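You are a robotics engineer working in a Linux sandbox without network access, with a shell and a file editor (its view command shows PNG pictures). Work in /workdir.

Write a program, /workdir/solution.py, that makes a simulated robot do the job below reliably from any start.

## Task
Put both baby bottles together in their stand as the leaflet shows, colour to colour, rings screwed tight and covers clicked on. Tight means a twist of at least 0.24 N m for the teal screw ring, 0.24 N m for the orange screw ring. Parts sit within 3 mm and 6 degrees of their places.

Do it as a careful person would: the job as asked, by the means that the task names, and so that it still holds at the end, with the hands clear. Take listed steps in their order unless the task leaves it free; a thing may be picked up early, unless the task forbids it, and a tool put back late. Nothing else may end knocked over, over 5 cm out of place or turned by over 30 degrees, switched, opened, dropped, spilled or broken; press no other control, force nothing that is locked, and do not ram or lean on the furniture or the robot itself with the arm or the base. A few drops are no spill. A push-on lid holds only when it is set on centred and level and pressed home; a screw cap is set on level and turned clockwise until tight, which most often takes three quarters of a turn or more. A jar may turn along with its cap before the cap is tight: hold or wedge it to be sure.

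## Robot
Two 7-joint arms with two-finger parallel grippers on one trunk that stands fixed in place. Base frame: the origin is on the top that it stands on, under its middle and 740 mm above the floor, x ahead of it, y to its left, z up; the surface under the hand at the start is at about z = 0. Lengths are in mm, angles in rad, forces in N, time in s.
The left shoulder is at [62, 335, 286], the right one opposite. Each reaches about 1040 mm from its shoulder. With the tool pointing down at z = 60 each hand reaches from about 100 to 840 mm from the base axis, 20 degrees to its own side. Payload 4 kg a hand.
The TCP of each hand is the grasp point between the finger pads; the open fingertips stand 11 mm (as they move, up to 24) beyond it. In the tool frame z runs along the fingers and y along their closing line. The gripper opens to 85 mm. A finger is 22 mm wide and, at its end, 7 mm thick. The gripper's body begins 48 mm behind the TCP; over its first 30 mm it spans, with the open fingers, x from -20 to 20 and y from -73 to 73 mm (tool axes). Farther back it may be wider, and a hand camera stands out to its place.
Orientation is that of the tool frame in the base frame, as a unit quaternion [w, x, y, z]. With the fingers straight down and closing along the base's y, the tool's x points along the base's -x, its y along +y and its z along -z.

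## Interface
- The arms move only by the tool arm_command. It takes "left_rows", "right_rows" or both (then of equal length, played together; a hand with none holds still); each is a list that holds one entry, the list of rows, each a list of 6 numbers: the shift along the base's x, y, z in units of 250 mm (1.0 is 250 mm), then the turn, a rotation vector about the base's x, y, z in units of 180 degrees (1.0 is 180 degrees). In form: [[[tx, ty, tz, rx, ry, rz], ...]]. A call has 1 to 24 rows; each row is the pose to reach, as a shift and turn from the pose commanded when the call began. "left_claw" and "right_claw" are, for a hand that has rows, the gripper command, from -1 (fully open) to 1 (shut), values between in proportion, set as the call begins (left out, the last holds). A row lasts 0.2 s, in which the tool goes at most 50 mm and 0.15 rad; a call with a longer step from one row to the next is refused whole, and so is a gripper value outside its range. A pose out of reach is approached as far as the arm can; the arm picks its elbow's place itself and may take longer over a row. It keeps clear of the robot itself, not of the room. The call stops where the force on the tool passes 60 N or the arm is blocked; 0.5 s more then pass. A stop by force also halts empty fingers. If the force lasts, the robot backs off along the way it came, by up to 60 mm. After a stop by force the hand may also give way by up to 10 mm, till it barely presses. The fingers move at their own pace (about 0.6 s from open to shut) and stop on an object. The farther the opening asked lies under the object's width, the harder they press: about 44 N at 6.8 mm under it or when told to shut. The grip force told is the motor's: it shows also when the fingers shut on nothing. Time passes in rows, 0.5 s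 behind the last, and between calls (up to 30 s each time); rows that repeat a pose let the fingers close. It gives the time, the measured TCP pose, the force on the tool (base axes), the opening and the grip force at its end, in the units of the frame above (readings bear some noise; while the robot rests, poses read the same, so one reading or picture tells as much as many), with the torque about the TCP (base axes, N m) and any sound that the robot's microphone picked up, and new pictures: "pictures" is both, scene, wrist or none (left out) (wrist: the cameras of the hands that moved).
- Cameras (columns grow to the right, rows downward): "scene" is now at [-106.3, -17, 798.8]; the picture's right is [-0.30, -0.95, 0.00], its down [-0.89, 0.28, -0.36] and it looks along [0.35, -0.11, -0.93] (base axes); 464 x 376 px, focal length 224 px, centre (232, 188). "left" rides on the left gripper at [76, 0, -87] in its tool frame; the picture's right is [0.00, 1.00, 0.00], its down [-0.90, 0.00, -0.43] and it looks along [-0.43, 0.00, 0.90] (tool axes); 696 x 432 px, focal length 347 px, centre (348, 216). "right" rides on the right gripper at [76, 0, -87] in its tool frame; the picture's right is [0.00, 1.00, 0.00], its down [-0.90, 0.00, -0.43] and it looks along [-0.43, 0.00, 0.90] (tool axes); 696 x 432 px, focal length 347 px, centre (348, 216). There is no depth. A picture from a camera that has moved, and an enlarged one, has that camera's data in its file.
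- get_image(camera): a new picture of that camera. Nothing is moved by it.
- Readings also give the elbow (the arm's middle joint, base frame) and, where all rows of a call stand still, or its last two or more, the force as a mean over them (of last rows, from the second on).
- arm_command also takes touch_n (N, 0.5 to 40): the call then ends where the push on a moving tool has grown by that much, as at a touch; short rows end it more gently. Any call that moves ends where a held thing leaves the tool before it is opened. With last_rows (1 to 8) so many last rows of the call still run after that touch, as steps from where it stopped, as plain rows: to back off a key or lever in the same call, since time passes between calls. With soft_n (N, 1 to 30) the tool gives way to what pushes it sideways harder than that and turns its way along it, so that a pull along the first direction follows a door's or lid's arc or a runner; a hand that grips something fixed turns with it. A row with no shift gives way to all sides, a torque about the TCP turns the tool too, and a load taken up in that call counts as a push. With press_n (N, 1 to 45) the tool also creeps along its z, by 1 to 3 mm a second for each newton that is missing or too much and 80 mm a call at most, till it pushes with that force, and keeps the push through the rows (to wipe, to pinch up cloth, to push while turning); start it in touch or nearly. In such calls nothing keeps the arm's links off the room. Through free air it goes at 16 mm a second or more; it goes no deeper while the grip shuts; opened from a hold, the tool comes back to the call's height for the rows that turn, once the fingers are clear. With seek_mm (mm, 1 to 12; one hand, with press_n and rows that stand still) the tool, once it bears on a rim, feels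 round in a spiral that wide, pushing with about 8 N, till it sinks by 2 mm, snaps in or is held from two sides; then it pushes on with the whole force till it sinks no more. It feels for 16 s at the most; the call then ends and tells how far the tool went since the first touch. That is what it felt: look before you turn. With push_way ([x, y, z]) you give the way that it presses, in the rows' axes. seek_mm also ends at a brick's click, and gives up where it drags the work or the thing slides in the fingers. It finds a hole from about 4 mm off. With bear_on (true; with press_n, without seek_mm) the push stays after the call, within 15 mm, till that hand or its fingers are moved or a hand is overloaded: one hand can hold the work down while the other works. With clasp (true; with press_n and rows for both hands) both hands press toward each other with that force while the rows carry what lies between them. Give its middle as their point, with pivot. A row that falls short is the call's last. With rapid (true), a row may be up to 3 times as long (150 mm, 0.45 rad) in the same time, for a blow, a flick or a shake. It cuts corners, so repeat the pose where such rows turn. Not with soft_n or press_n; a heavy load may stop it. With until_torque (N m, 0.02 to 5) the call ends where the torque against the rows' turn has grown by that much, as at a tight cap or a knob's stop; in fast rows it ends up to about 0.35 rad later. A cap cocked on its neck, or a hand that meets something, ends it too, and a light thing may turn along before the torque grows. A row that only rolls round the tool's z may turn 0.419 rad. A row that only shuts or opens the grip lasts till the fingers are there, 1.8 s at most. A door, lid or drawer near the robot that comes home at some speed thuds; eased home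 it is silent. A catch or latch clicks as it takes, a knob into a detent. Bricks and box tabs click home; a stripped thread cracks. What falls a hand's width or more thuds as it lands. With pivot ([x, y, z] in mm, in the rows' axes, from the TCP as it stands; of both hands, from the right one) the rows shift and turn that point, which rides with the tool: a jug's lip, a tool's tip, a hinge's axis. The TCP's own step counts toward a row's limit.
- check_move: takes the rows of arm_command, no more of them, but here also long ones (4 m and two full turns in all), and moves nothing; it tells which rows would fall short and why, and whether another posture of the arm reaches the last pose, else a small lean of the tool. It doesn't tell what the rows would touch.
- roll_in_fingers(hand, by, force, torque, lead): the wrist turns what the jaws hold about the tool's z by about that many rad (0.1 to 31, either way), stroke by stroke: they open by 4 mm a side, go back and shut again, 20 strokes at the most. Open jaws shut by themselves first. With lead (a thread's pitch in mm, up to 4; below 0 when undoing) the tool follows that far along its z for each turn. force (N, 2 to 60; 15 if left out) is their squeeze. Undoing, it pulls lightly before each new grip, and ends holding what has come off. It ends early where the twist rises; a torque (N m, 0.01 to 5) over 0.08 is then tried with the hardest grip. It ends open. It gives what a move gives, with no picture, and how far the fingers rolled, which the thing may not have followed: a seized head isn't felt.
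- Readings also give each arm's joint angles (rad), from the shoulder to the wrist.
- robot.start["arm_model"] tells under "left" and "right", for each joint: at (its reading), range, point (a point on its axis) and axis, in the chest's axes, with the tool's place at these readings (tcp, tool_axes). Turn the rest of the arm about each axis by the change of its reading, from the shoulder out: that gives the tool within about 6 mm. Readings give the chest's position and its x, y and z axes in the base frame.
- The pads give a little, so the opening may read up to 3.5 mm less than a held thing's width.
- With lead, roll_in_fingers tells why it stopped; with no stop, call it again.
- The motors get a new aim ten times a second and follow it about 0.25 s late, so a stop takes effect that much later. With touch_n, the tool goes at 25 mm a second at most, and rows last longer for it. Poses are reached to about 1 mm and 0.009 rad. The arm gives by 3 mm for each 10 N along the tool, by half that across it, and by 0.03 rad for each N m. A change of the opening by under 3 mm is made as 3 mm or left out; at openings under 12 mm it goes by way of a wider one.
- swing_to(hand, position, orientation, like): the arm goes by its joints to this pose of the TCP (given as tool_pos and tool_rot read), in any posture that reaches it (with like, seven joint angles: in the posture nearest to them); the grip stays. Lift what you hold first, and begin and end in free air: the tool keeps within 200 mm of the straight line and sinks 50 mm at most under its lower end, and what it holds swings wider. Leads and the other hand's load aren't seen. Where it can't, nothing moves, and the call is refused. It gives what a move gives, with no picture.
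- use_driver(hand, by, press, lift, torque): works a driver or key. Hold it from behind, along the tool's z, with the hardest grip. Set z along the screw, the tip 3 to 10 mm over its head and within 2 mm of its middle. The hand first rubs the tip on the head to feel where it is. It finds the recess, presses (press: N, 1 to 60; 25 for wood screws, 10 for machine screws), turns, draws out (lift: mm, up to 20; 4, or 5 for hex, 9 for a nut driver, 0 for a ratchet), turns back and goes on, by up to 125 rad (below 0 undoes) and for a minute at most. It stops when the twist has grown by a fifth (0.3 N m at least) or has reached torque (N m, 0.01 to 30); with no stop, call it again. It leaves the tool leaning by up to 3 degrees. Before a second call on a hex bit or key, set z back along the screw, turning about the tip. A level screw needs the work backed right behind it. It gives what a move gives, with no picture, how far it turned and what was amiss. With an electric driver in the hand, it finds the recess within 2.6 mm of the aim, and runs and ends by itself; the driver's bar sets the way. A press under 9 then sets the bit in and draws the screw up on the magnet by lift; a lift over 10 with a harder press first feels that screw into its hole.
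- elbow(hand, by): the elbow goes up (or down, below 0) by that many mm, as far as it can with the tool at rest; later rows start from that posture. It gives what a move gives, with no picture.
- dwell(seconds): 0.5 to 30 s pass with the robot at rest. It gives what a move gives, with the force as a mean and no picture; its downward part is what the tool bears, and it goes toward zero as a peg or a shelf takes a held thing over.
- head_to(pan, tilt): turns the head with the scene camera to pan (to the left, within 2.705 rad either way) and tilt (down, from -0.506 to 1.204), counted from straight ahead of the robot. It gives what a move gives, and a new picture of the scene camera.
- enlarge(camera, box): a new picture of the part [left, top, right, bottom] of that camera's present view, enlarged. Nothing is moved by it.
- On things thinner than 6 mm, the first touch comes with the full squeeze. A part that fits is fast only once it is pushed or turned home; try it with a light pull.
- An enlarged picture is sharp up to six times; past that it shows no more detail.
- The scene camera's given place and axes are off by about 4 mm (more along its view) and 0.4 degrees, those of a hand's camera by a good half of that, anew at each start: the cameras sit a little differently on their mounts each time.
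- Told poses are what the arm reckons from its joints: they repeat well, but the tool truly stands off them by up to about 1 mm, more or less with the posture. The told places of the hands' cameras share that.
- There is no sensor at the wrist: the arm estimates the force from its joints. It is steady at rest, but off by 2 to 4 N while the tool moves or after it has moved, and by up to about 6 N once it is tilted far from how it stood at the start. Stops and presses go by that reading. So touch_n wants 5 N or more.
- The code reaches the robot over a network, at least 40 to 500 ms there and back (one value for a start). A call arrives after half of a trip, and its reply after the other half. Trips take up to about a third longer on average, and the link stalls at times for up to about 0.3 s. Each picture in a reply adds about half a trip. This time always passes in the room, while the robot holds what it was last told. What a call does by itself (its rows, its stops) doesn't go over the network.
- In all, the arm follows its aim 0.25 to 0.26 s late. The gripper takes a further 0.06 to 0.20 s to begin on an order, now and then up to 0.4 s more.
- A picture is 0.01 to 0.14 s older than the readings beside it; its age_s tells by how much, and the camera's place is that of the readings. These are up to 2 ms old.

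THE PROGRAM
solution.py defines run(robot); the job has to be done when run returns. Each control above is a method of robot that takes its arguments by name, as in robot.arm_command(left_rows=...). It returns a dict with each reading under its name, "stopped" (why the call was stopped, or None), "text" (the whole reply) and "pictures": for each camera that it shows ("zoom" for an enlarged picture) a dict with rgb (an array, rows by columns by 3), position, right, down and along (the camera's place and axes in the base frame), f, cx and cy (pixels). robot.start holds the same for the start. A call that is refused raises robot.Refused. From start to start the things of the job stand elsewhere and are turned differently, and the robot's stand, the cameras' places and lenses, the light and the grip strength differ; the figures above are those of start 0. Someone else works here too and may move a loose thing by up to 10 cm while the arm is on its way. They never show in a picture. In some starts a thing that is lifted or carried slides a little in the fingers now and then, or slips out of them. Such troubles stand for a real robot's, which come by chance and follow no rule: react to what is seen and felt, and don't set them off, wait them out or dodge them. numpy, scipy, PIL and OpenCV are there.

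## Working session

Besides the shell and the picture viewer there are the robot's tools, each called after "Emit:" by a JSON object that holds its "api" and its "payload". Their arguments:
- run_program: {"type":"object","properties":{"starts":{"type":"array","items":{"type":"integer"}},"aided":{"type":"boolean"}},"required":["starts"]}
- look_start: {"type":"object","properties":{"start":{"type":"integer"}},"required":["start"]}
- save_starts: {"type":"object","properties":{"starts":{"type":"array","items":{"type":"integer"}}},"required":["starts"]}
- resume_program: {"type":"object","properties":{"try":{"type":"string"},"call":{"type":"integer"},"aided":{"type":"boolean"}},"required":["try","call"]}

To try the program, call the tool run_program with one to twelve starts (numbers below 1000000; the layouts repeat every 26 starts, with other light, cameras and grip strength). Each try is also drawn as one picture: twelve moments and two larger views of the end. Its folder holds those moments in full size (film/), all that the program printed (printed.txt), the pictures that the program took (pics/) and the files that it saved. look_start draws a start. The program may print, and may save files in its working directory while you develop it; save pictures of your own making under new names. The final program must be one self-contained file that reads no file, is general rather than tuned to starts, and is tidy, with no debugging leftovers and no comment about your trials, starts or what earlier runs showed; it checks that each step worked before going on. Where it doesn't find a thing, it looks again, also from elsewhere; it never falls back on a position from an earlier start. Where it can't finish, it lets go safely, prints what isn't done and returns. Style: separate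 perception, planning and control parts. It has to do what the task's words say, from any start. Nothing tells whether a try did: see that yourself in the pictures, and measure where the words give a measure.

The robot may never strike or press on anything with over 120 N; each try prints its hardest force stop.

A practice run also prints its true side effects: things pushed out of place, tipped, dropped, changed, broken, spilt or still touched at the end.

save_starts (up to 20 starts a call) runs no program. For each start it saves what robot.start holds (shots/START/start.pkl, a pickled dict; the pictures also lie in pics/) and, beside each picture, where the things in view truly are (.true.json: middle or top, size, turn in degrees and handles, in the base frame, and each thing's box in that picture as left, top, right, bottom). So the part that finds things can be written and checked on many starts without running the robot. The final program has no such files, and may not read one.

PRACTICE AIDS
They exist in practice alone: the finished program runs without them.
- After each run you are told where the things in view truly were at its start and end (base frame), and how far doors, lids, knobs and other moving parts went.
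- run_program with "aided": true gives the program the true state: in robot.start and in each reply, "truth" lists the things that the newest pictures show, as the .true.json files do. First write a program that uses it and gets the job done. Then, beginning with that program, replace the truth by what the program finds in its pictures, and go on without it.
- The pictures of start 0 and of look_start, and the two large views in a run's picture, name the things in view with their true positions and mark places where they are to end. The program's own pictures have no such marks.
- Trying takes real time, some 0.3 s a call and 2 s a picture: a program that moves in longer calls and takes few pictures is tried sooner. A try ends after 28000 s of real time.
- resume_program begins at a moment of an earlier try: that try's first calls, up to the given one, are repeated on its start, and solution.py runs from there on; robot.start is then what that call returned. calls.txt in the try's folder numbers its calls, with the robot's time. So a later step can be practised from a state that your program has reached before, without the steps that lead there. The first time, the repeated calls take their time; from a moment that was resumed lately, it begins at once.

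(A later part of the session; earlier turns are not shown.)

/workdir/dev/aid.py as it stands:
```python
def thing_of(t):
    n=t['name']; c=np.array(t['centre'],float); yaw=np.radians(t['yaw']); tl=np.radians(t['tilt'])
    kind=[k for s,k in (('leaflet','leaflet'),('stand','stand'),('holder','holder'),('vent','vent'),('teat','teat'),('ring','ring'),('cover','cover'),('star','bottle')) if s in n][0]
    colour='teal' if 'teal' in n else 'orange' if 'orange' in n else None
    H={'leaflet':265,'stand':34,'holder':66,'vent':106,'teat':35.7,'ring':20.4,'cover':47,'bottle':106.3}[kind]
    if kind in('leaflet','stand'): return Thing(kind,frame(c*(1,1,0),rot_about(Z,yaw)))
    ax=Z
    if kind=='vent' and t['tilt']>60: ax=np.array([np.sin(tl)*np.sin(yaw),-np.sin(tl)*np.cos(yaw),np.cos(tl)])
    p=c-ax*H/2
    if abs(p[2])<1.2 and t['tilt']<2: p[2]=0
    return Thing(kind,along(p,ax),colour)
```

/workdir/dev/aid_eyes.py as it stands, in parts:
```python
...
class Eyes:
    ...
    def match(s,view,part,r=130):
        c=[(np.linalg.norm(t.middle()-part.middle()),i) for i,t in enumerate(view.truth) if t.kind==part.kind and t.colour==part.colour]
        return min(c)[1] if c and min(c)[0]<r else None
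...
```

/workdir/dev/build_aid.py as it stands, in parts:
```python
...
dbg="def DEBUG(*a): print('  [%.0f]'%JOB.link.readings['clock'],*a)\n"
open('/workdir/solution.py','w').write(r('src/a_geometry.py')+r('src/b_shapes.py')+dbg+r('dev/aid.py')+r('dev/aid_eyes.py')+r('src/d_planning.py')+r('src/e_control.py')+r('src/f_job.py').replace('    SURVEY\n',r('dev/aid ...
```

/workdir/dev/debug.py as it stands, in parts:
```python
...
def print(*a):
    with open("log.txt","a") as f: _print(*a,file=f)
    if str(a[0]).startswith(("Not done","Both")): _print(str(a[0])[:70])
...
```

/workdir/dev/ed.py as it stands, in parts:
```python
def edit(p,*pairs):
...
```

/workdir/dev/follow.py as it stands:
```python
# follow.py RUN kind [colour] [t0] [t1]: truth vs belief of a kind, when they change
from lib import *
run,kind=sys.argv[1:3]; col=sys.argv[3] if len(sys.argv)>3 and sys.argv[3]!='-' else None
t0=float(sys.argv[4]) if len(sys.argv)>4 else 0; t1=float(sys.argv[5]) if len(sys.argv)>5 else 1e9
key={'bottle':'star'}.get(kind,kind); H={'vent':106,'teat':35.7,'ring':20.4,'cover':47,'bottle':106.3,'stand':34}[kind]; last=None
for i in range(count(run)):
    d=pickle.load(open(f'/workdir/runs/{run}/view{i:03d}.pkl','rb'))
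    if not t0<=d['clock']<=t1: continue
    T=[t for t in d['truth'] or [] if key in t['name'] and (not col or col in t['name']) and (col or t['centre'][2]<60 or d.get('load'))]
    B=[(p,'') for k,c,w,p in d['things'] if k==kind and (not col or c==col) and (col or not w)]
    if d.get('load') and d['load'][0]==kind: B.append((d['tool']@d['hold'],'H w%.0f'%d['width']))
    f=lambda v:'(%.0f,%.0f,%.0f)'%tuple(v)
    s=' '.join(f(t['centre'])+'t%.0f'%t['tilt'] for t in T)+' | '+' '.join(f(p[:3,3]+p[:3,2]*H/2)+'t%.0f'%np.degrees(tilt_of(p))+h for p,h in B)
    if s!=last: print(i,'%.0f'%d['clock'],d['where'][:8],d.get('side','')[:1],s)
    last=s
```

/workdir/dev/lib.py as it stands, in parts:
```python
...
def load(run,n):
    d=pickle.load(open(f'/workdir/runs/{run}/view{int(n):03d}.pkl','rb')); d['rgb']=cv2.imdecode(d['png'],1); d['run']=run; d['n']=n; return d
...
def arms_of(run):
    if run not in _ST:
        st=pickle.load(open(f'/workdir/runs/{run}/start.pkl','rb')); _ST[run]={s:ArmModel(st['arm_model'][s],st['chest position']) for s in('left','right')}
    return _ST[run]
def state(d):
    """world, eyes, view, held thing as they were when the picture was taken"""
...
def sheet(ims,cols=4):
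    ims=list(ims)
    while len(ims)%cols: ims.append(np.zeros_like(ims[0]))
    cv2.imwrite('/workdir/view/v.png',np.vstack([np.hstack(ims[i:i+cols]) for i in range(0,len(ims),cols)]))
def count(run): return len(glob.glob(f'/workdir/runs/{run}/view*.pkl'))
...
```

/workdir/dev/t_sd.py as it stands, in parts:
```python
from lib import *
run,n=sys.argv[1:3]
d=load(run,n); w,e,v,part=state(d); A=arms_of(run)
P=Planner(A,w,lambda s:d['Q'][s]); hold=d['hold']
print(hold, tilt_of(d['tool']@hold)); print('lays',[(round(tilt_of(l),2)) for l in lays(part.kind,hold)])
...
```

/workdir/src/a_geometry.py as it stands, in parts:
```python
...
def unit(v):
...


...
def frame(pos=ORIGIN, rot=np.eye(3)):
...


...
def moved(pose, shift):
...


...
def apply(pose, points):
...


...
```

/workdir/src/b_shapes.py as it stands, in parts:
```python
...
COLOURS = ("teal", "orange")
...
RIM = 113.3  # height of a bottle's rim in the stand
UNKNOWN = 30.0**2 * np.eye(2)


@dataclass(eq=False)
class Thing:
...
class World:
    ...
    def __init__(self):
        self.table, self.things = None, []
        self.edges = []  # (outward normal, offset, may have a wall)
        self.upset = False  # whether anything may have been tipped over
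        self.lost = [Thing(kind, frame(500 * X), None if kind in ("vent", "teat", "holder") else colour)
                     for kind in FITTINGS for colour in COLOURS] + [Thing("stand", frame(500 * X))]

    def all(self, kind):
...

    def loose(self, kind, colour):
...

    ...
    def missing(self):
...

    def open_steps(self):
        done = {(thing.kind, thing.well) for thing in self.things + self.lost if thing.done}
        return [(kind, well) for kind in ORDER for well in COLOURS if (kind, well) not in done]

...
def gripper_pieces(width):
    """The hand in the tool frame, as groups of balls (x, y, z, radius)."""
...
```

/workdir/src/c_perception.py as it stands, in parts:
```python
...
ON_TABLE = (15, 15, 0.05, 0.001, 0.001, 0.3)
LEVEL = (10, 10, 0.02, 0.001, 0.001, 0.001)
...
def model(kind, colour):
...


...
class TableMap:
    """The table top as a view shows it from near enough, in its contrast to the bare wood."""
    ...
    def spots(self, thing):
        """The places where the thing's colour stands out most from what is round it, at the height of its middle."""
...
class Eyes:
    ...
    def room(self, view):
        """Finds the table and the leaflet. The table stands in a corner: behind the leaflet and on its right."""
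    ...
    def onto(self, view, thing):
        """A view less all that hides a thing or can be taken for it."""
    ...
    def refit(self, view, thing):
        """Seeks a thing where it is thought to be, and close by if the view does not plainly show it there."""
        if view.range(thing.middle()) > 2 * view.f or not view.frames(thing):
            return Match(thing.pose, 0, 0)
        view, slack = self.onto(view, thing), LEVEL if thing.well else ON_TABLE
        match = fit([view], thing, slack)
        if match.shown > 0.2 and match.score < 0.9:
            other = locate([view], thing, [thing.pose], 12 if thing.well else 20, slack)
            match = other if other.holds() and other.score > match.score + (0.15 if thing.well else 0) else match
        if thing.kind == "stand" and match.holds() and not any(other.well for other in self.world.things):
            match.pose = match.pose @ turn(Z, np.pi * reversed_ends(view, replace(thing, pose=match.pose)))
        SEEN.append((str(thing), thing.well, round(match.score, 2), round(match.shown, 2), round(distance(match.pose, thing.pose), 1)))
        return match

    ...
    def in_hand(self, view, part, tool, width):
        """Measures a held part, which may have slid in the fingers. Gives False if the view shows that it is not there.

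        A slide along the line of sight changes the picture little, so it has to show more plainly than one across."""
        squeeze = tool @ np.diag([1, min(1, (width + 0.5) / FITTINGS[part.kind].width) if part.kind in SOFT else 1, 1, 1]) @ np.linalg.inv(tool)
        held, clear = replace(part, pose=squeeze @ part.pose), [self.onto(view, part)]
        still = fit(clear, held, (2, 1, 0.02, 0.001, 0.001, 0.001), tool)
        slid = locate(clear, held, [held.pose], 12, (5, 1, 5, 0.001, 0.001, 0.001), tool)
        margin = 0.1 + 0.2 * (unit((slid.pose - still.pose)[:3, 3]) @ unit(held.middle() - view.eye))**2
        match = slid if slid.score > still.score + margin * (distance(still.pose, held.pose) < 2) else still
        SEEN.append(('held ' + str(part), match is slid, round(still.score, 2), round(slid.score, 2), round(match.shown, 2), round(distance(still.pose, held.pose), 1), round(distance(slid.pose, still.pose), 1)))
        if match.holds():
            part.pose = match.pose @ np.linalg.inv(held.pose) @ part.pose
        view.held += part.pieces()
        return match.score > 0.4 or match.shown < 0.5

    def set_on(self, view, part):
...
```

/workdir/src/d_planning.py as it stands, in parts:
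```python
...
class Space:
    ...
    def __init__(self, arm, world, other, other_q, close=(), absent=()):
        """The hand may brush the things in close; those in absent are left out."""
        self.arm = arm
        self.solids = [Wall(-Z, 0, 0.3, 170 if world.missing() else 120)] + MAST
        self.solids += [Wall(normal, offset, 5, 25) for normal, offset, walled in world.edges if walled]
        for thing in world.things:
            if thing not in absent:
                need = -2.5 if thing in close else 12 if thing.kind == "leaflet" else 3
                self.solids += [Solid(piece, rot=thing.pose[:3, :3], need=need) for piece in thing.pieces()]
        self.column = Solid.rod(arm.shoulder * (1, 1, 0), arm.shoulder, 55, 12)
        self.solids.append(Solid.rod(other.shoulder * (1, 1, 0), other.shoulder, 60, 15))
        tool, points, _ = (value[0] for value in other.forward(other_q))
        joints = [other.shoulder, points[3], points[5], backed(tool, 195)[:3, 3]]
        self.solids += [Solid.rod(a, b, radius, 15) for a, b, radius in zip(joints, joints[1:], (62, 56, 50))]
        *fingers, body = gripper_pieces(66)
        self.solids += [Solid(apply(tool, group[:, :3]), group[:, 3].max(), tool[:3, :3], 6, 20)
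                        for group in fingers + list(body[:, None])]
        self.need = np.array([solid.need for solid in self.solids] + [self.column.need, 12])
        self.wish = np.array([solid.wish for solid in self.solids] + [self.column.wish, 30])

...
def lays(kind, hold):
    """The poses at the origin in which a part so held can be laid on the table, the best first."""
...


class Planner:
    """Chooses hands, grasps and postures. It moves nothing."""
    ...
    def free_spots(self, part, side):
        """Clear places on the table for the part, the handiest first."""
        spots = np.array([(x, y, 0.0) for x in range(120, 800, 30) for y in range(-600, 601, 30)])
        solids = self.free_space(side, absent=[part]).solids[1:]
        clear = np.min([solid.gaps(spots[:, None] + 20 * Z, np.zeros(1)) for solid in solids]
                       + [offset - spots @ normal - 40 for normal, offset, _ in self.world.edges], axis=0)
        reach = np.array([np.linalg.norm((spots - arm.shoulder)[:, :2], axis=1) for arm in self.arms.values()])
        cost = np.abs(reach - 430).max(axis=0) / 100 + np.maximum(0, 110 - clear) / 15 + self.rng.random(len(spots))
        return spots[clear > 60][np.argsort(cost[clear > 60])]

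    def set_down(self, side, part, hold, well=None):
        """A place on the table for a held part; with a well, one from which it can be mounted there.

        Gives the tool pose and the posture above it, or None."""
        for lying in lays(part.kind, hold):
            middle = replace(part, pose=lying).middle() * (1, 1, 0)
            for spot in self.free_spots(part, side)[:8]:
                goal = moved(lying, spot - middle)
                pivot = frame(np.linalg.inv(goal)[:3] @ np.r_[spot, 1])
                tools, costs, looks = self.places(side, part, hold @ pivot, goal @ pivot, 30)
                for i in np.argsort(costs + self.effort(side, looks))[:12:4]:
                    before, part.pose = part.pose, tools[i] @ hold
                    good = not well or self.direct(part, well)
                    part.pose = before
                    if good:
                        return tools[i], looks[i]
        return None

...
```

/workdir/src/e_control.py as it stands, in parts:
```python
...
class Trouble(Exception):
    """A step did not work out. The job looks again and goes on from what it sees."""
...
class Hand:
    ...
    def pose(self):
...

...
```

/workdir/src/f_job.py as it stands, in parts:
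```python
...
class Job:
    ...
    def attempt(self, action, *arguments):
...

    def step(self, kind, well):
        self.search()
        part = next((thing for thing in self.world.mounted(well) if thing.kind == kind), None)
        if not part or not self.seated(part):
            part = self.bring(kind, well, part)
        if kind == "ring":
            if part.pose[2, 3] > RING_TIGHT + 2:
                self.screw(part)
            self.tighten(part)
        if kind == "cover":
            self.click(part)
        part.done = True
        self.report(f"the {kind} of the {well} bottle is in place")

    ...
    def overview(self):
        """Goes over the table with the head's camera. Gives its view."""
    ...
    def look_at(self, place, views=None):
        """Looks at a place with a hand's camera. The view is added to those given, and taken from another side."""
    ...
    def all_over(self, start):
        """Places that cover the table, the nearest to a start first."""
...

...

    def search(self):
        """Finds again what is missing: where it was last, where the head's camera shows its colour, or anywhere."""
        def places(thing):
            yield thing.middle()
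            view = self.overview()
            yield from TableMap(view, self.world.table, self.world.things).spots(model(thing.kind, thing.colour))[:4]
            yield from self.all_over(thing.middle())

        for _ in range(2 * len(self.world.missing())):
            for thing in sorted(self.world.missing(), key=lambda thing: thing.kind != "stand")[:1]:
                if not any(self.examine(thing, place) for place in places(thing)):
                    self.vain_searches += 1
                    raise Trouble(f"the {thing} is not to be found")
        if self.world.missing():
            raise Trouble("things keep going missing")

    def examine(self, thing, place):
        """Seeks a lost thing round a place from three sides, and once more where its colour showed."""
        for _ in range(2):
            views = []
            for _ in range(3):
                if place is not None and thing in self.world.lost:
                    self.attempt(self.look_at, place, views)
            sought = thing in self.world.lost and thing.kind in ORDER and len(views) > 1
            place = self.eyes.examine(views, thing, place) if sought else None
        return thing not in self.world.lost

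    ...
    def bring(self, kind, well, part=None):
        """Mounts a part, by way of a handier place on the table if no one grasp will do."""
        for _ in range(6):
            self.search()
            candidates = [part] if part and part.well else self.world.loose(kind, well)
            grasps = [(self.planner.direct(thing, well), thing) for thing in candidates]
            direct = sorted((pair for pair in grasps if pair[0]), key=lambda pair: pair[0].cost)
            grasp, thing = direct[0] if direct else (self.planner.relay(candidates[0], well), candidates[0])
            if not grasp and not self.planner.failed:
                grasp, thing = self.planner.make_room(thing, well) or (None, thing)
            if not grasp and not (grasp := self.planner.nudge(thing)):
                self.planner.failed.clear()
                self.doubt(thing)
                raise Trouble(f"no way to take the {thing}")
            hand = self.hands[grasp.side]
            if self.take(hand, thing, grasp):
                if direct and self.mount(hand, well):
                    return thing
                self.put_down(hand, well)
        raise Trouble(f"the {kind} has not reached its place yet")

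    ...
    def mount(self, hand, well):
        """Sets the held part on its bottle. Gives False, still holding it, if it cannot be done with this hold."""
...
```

```bash
cd /workdir && python dev/follow.py 033_start128 bottle orange 130 465 2>&1 | head -40;  python dev/follow.py 033_start128 cover orange 475 810 2>&1 | head -40; python dev/follow.py 033_start129 bottle orange 145 475 2>&1 | head -40
```

```text
17 130 take l (439,-1,163)t0 | (440,-1,163)t0H w38
18 142 look_at l (413,110,30)t96 | 
21 185 take l (413,110,30)t96 | (412,110,27)t90
22 190 look_at l (413,110,30)t96 | 
25 222 take l (413,110,30)t96 | (415,107,27)t90
26 227 look_at l (413,110,30)t96 | 
29 257 take l (413,110,30)t96 | (415,107,27)t90
30 259 take l (413,110,30)t96 | (432,126,27)t90
31 275 look_at r (413,110,30)t96 | 
34 310 take l (413,110,30)t96 | (415,107,27)t90
35 312 take l (413,110,30)t96 | (434,128,27)t90
36 320 take l (412,111,139)t96 | (434,128,137)t90H w51
37 327 mount l (473,285,138)t6 | (470,269,119)t0H w51
38 330 lower l (455,216,105)t6 | (453,203,100)t0H w51
39 334 lower l (454,216,89)t6 | (453,203,84)t0H w51
40 341 lower l (454,216,105)t6 | (452,203,100)t0H w51
41 343 lower l (454,217,89)t6 | (452,204,84)t0H w51
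42 363 put_down l (342,-52,117)t4 | (354,-48,113)t0H w50
43 372 put_down l (405,-35,53)t0 | 
47 427 take l (405,-35,53)t0 | (406,-35,53)t0
49 438 take l (405,-35,162)t0 | (405,-35,163)t0H w39
50 442 mount l (451,203,169)t0 | (452,204,170)t0H w39
51 444 lower l (452,204,100)t0 | (453,204,101)t0H w39
52 448 lower l (452,204,84)t0 | (454,204,84)t0H w39
53 457 mount l (452,203,61)t0 | (453,204,60)t0
56 477 take l (250,26,135)t1 | (250,26,133)t0H w51
57 498 look_at r (182,206,25)t3 | 
60 533 look_at r (182,206,25)t3 | (183,206,24)t0
61 538 look_at r (182,206,25)t3 | (183,207,24)t0
76 735 look_at l (182,206,25)t3 | (182,207,24)t0
77 747 look_at r (182,206,25)t3 | (183,207,24)t0
80 786 look_at l (182,206,25)t3 | (183,206,24)t0
17 149 take l (164,-393,163)t1 | (164,-394,163)t0H w38
18 173 look_at r (140,-384,58)t27 | 
21 247 take r (140,-384,58)t27 | (139,-383,54)t151
22 248 take r (140,-384,58)t27 | (140,-385,54)t151
23 258 take r (139,-385,168)t27 | (136,-385,164)t151H w52
24 266 put_down r (396,84,143)t88 | (395,84,138)t90H w52
25 277 put_down r (392,88,27)t90 | 
29 310 take l (392,88,27)t90 | (393,88,27)t90
30 312 take l (392,88,27)t90 | (392,89,27)t90
31 321 take l (393,88,136)t90 | (393,89,136)t90H w38
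32 337 mount l (275,74,106)t3 | (277,76,105)t0H w38
33 339 lower l (240,14,100)t3 | (242,16,101)t0H w38
34 343 lower l (242,13,82)t3 | (243,15,84)t0H w38
35 348 lower l (242,12,99)t3 | (243,15,101)t0H w38
36 353 lower l (241,13,83)t3 | (242,15,84)t0H w38
37 368 put_down l (119,152,137)t88 | (120,150,139)t90H w38
38 377 put_down l (118,157,27)t90 | 
42 434 take l (118,157,27)t90 | (119,157,27)t90
43 436 take l (118,157,27)t90 | (118,158,27)t90
44 446 take l (117,157,136)t90 | (117,158,138)t90H w38
45 455 mount l (295,46,134)t1 | (296,47,132)t0H w38
46 458 lower l (243,16,99)t1 | (241,16,100)t0H w38
47 462 lower l (242,15,85)t1 | (241,15,85)t0H w38
48 470 mount l (243,15,61)t0 | (242,15,60)t0
```

```bash
cd /workdir && grep -E "^ +v(5[7-9]|6[0-9]|7[0-9]|80) " runs/033_start128/log.txt | cut -c1-260; cd dev; python - <<'E'
from lib import *
for n in (57,60,61,64,76,80):
    d=load('033_start128',n); print(n,[(k,c,p[:3,3].round()) for k,c,w,p in d['lost']])
for n in (56,57,60,61):
    d=load('033_start128',n); print(n,[(t['name'],np.round(t['centre']).tolist(),t['tilt']) for t in d['truth'] if abs(t['centre'][0]-182)<120 and abs(t['centre'][1]-206)<150])
E
```

```text
     v57 look_at:r@498 | holder,0.99,1.0,1.7 | teat,0.53,1.0,2.7 | vent,1.0,1.0,1.2 | orange ring,1.0,1.0,1.6
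     v58 look_at:l@508 | holder,0.99,1.0,1.1 | teat,0.44,1.0,0.9 | vent,1.0,1.0,1.4
     v59 look_at:l@516 | holder,0.95,0.8,1.5 | teal ring,1.0,1.0,6.3 | vent,0.97,1.0,1.3 | vent,0.98,1.0,8.8 | stand,0.55,0.23,8.7 | orange ring,1.0,1.0,3.2 | [0.83 0.35 0.34 0.34] | flat/propped,0.82,0.0,0.85,0.03 | examine orange cover,array[185.,207., 18.],
     v60 look_at:r@533 | holder,0.99,1.0,0.4 | vent,1.0,1.0,0.4 | orange ring,0.94,0.21,0.5 | orange cover,0.97,1.0,1.5
     v61 look_at:r@538 | vent,0.99,1.0,0.2 | stand,0.53,0.2,1.6 | orange ring,1.0,1.0,0.8 | orange cover,0.92,1.0,1.3
     v62 look_at:l@551 | holder,1.0,0.44,1.2 | vent,0.99,1.0,0.5 | stand,0.76,0.38,1.0 | orange ring,0.99,1.0,0.7 | orange cover,0.85,1.0,1.7 | [0.41 0.27] | flat/propped,0.0,0.0,0.34,0.49 | examine teat,array[226.,209.,146.],0.34,1.0,0.49
     v63 look_at:r@571 | holder,0.97,1.0,0.6 | vent,1.0,1.0,0.7 | orange ring,0.92,0.35,0.4 | orange cover,0.99,1.0,1.7
     v64 look_at:l@582 | holder,1.0,0.35,1.8 | vent,0.99,1.0,0.8 | stand,0.81,0.26,2.2 | orange ring,0.99,1.0,1.0 | orange cover,0.8,1.0,1.8
     v65 look_at:r@594 | vent,0.99,1.0,0.2 | orange ring,1.0,1.0,1.3 | orange cover,0.81,1.0,1.2 | [0.43]
     v66 holder,1.0,1.0,6.1 | teal ring,1.0,1.0,7.6 | teat,0.99,1.0,9.1 | vent,0.99,1.0,6.0 | holder,0.99,1.0,9.1 | vent,0.99,1.0,7.8 | teal cover,0.92,1.0,7.0 | stand,0.7,0.37,9.5 | orange ring,0.94,1.0,7.1 | orange cover,1.0,1.0,7.3
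     v67 look_at:l@612 | teat,1.0,1.0,0.5 | holder,0.91,0.83,0.4 | vent,1.0,0.34,0.8 | teal cover,0.72,0.77,1.3 | stand,0.92,0.27,0.2
     v68 look_at:l@617 | teal ring,0.99,1.0,1.5 | teat,0.99,1.0,1.7 | holder,0.93,1.0,3.8 | vent,1.0,1.0,2.2 | teal cover,0.92,1.0,1.3
     v69 look_at:l@626 | teal ring,1.0,1.0,1.2 | teat,0.96,1.0,1.8 | holder,0.97,1.0,2.8 | vent,1.0,1.0,1.3 | teal cover,0.79,0.86,2.7 | stand,0.95,0.37,2.7 | [0.29] | flat/propped,0.21,1.97,0.22,1.35 | examine teat,array[850., 38., 18.],0.21,0.89,1.97
     v70 look_at:r@646 | teat,0.99,1.0,1.3 | holder,0.89,1.0,1.9 | vent,1.0,0.7,0.6 | teal cover,0.91,1.0,1.4
     v71 look_at:l@654 | teal ring,1.0,1.0,1.2 | teat,1.0,1.0,0.1 | holder,1.0,1.0,0.8 | vent,0.99,0.99,0.7 | teal cover,0.59,0.3,1.8
     v72 look_at:l@658 | teal ring,1.0,1.0,1.2 | teat,0.98,0.76,1.7 | holder,0.96,1.0,1.9 | vent,1.0,1.0,1.2 | teal cover,0.59,0.65,0.6 | [0.37 0.29] | flat/propped,0.29,1.97,0.3,2.07 | examine teat,array[858., 22., 10.],0.3,0.63,1.97 | flat/propped,0.11,1.97,
     v73 look_at:r@683 | vent,1.0,0.21,2.4 | orange cover,0.99,0.44,1.6
     v74 look_at:l@694 | holder,0.95,1.0,0.7 | vent,1.0,1.0,0.9 | orange cover,0.81,1.0,1.2
     v74 [0.44 0.32] | flat/propped,0.16,1.97,0.25,0.54 | examine teat,array[212.,283.,130.],0.25,1.0,0.54
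     v75 look_at:r@724 | holder,0.99,1.0,0.3 | vent,1.0,1.0,0.3 | orange cover,0.99,1.0,1.2
     v76 look_at:l@735 | holder,1.0,0.36,1.4 | vent,0.99,1.0,0.3 | stand,0.75,0.37,1.1 | orange ring,0.99,1.0,0.7 | orange cover,0.83,1.0,1.8
     v77 look_at:r@747 | holder,0.82,0.73,1.0 | vent,0.99,1.0,0.9 | orange ring,1.0,0.88,0.3 | orange cover,0.74,1.0,0.8 | [0.5]
     v78 look_at:l@763 | teat,1.0,0.43,3.0 | vent,1.0,0.8,3.5 | stand,0.77,0.33,2.4 | orange ring,1.0,1.0,1.0
     v79 look_at:r@772 | vent,0.99,1.0,2.2 | orange ring,0.98,1.0,1.2 | orange cover,0.7,1.0,2.6
     v80 look_at:l@786 | vent,1.0,1.0,0.8 | stand,0.89,0.22,1.8 | orange ring,1.0,1.0,1.0 | orange cover,0.78,1.0,0.9 | [0.31]
57 [('cover', 'orange', array([223.,  69., 114.]))]
60 [('teat', None, array([194., 209.,   0.]))]
61 [('teat', None, array([194., 209.,   0.]))]
64 [('teat', None, array([194., 209.,   0.]))]
76 [('teat', None, array([194., 209.,   0.]))]
80 [('teat', None, array([194., 209.,   0.]))]
56 [('vent tube', [132.0, 122.0, 12.0], 80), ('bottle teat', [193.0, 207.0, 18.0], 0)]
57 [('vent tube', [132.0, 122.0, 12.0], 80), ('bottle teat', [192.0, 209.0, 18.0], 0), ('orange bottle cover', [182.0, 206.0, 25.0], 3)]
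60 [('vent tube', [132.0, 122.0, 12.0], 80), ('bottle teat', [192.0, 209.0, 18.0], 0), ('orange bottle cover', [182.0, 206.0, 25.0], 3)]
61 [('vent tube', [132.0, 122.0, 12.0], 80), ('bottle teat', [192.0, 209.0, 18.0], 0), ('orange bottle cover', [182.0, 206.0, 25.0], 3)]
```

```bash
cd /workdir && grep -E "^ +v(2[1-6]) " runs/033_start122/log.txt | cut -c1-260; cd dev; python - <<'E'
from lib import *
ims=[]
for run,n in (('033_start122',23),('033_start122',24),('033_start122',25),('033_start122',26)):
    d=load(run,n); w,e,v,part=state(d)
    im=cv2.resize(d['rgb'][...,::-1].copy(),None,fx=0.8,fy=0.8); ims.append(im)
sheet(ims,2)
E
```

```text
     v21 take:r@187 | vent,1.0,0.32,2.1 | teat,1.0,0.59,6.5 | teal ring,0.97,0.89,1.0 | holder,0.41,0.62,4.2 | vent,0.98,0.86,5.2 | stand,0.86,0.76,2.5 | orange bottle,0.6,1.0,1.1
     v22 take:r@189 | teat,0.99,0.41,5.0 | teal ring,0.95,0.59,5.3 | vent,0.93,0.8,5.8 | stand,0.73,0.68,2.0 | orange bottle,0.65,1.0,2.6
     v23 take:r@199 | held orange bottle,False,0.27,0.37,0.65,0.5,10.2
     v24 put_down:r@216 | held orange bottle,False,0.93,0.93,0.67,0.8,0.2 | teat,1.0,0.31,1.6
     v25 put_down:r@223 | held orange bottle,False,0.78,0.78,0.68,0.7,3.4 | teat,1.0,0.4,1.0
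     v26 put_down:r@233 | teat,1.0,0.58,0.9 | seated? orange bottle,0,0
```

View /workdir/view/v.png

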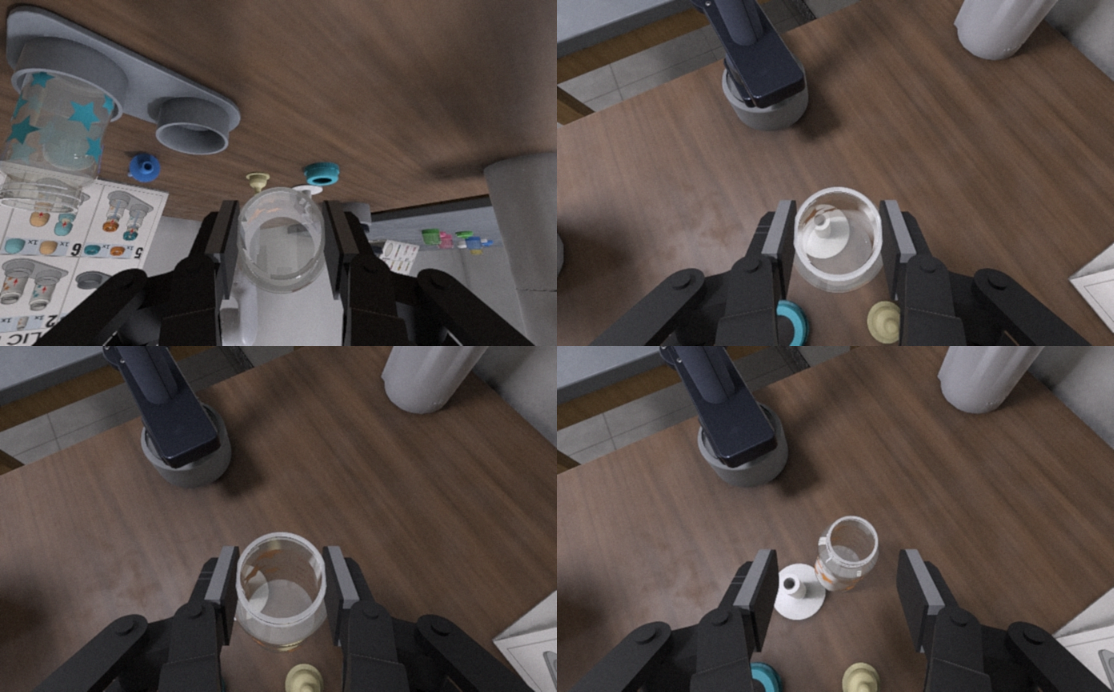

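```bash
cd /workdir && cp -r src dev/src_033 && cd dev && cat ed.py && cat > /tmp/e1.py <<'E'
from ed import edit
edit('src/b_shapes.py',
('''        self.lost = [Thing(kind, frame(500 * X), None if kind in ("vent", "teat", "holder") else colour)
                     for kind in FITTINGS for colour in COLOURS] + [Thing("stand", frame(500 * X))]
''','''        self.lost = [Thing(kind, NOWHERE, None if kind in ("vent", "teat", "holder") else colour)
                     for kind in FITTINGS for colour in COLOURS] + [Thing("stand", NOWHERE)]
'''),
('''UNKNOWN = 30.0**2 * np.eye(2)
''','''UNKNOWN = 30.0**2 * np.eye(2)
NOWHERE = frame((500, 0, -500))  # the pose of what has not been seen yet
'''),
('''    def open_steps(self):''','''    def obstacles(self):
        """A holder is not sought when it goes out of sight, so its last place is kept clear."""
        return self.things + [thing for thing in self.lost if thing.kind == "holder"]

    def open_steps(self):'''))
edit('src/c_perception.py',
('''        view, slack = self.onto(view, thing), LEVEL if thing.well else ON_TABLE
''','''        spins_freely = thing.kind != "stand" and abs(thing.pose[2, 2]) > 0.99
        view, slack = self.onto(view, thing), LEVEL if thing.well or spins_freely else ON_TABLE
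'''),
('''        margin = 0.1 + 0.2 * (unit((slid.pose - still.pose)[:3, 3]) @ unit(held.middle() - view.eye))**2
''','''        ray = unit(held.middle() - view.eye)
        margin = 0.1 + 0.2 * (unit((slid.pose - still.pose)[:3, 3]) @ ray)**2
'''),
('''        return match.score > 0.4 or match.shown < 0.5
''','''        return match.score > 0.4 or match.shown < 0.5 or ray[2] > -0.4
'''),
('''        A slide along the line of sight changes the picture little, so it has to show more plainly than one across."""''',
'''        A slide along the line of sight changes the picture little, so it has to show more plainly than one across.
        In a level view a part may not stand out from the room."""'''))
edit('src/d_planning.py',
('''        for thing in world.things:
            if thing not in absent:''','''        for thing in world.obstacles():
            if thing not in absent:'''),
('''        cost = np.abs(reach - 430).max(axis=0) / 100 + np.maximum(0, 110 - clear) / 15 + self.rng.random(len(spots))
''','''        cost = np.abs(reach - 430).max(axis=0) / 100 + np.maximum(0, 110 - clear) / 15 + self.rng.random(len(spots))
        cost += np.maximum(0, 300 - np.minimum(np.linalg.norm(spots, axis=1), reach.min(axis=0))) / 30
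'''),
('''        for lying in lays(part.kind, hold):
            middle = replace(part, pose=lying).middle() * (1, 1, 0)
            for spot in self.free_spots(part, side)[:8]:
                goal = moved(lying, spot - middle)
''','''        pads = np.concatenate([gripper_pieces(FITTINGS[part.kind].width + wider)[side] for wider in (0, 14) for side in (0, 1)])
        for lying in lays(part.kind, hold):
            middle = replace(part, pose=lying).middle() * (1, 1, 0)
            tips = (apply(lying @ np.linalg.inv(hold), pads[:, :3])[:, 2] - pads[:, 3]).min()
            for spot in self.free_spots(part, side)[:8]:
                goal = moved(lying, spot - middle + np.clip(1 - tips, 0, 12) * Z)
'''))
E
PYTHONPATH=. python /tmp/e1.py; grep -n "pivot = frame(np.linalg.inv(goal)" -A3 ../src/d_planning.py
```

```text
def edit(p,*pairs):
    p='/workdir/'+p; s=open(p).read()
    for a,b in pairs:
        if isinstance(a,tuple):
            i=s.index(a[0]); j=s.index(a[1],i) if a[1] else len(s); s=s[:i]+b+s[j:]
        else:
            assert s.count(a)==1,(p,a,s.count(a)); s=s.replace(a,b)
    open(p,'w').write(s)
523:                pivot = frame(np.linalg.inv(goal)[:3] @ np.r_[spot, 1])
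524-                tools, costs, looks = self.places(side, part, hold @ pivot, goal @ pivot, 30)
525-                for i in np.argsort(costs + self.effort(side, looks))[:12:4]:
526-                    before, part.pose = part.pose, tools[i] @ hold
```

```bash
cd /workdir/dev && cat > /tmp/e2.py <<'E'
from ed import edit
edit('src/f_job.py',
(('    def search(self):','    def examine(self, thing, place):'),
'''    def search(self, kind=None, well=None):
        """Seeks what is missing where it was last. What a step needs is also sought where the head's camera shows its
        colour, and then everywhere."""
        def needed(thing):
            wanted = thing.kind == kind and thing.colour in (None, well) and not self.world.loose(kind, well)
            return wanted or thing.kind == "stand" or kind is None

        def places(thing):
            yield thing.middle()
            if needed(thing):
                view = self.overview()
                yield from TableMap(view, self.world.table, self.world.things).spots(model(thing.kind, thing.colour))[:4]
                yield from self.all_over(thing.middle())

        sought = []
        while missing := [thing for thing in self.world.missing() if sought.count(thing) <= 2 * needed(thing)]:
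            sought.append(thing := min(missing, key=lambda thing: thing.kind != "stand"))
            if not any(self.examine(thing, place) for place in places(thing)) and needed(thing):
                self.vain_searches += 1
                raise Trouble(f"the {thing} is not to be found")
        if any(map(needed, self.world.missing())):
            raise Trouble("things keep going missing")

'''),
('''    def step(self, kind, well):
        self.search()
''','''    def step(self, kind, well):
        self.search(kind, well)
'''),
('''        self.search()
        self.look_at(self.world.all("stand")[0].middle())
''','''        self.attempt(self.search)
        self.search("stand")
        self.look_at(self.world.all("stand")[0].middle())
'''),
('''            self.search()
            candidates''','''            self.search(kind, well)
            candidates'''),
('''                if direct and self.mount(hand, well):''','''                if direct and hand.width < grasp.squeeze + 10 and self.mount(hand, well):'''))
E
PYTHONPATH=. python /tmp/e2.py && python t_sd.py 033_start118 35 >/dev/null; python - <<'E'
from lib import *
d=load('033_start118',35); w,e,v,part=state(d); P=Planner(arms_of('033_start118'),w,lambda s:d['Q'][s])
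r=P.set_down(d['side'],part,d['hold']); print(r and (r[0]@d['hold']).round(2))
E
cd .. && sh dev/build.sh
```

```text
[[ -0.     1.    -0.   480.  ]
 [ -1.    -0.    -0.    60.  ]
 [  0.     0.     1.     4.07]
 [  0.     0.     0.     1.  ]]
```

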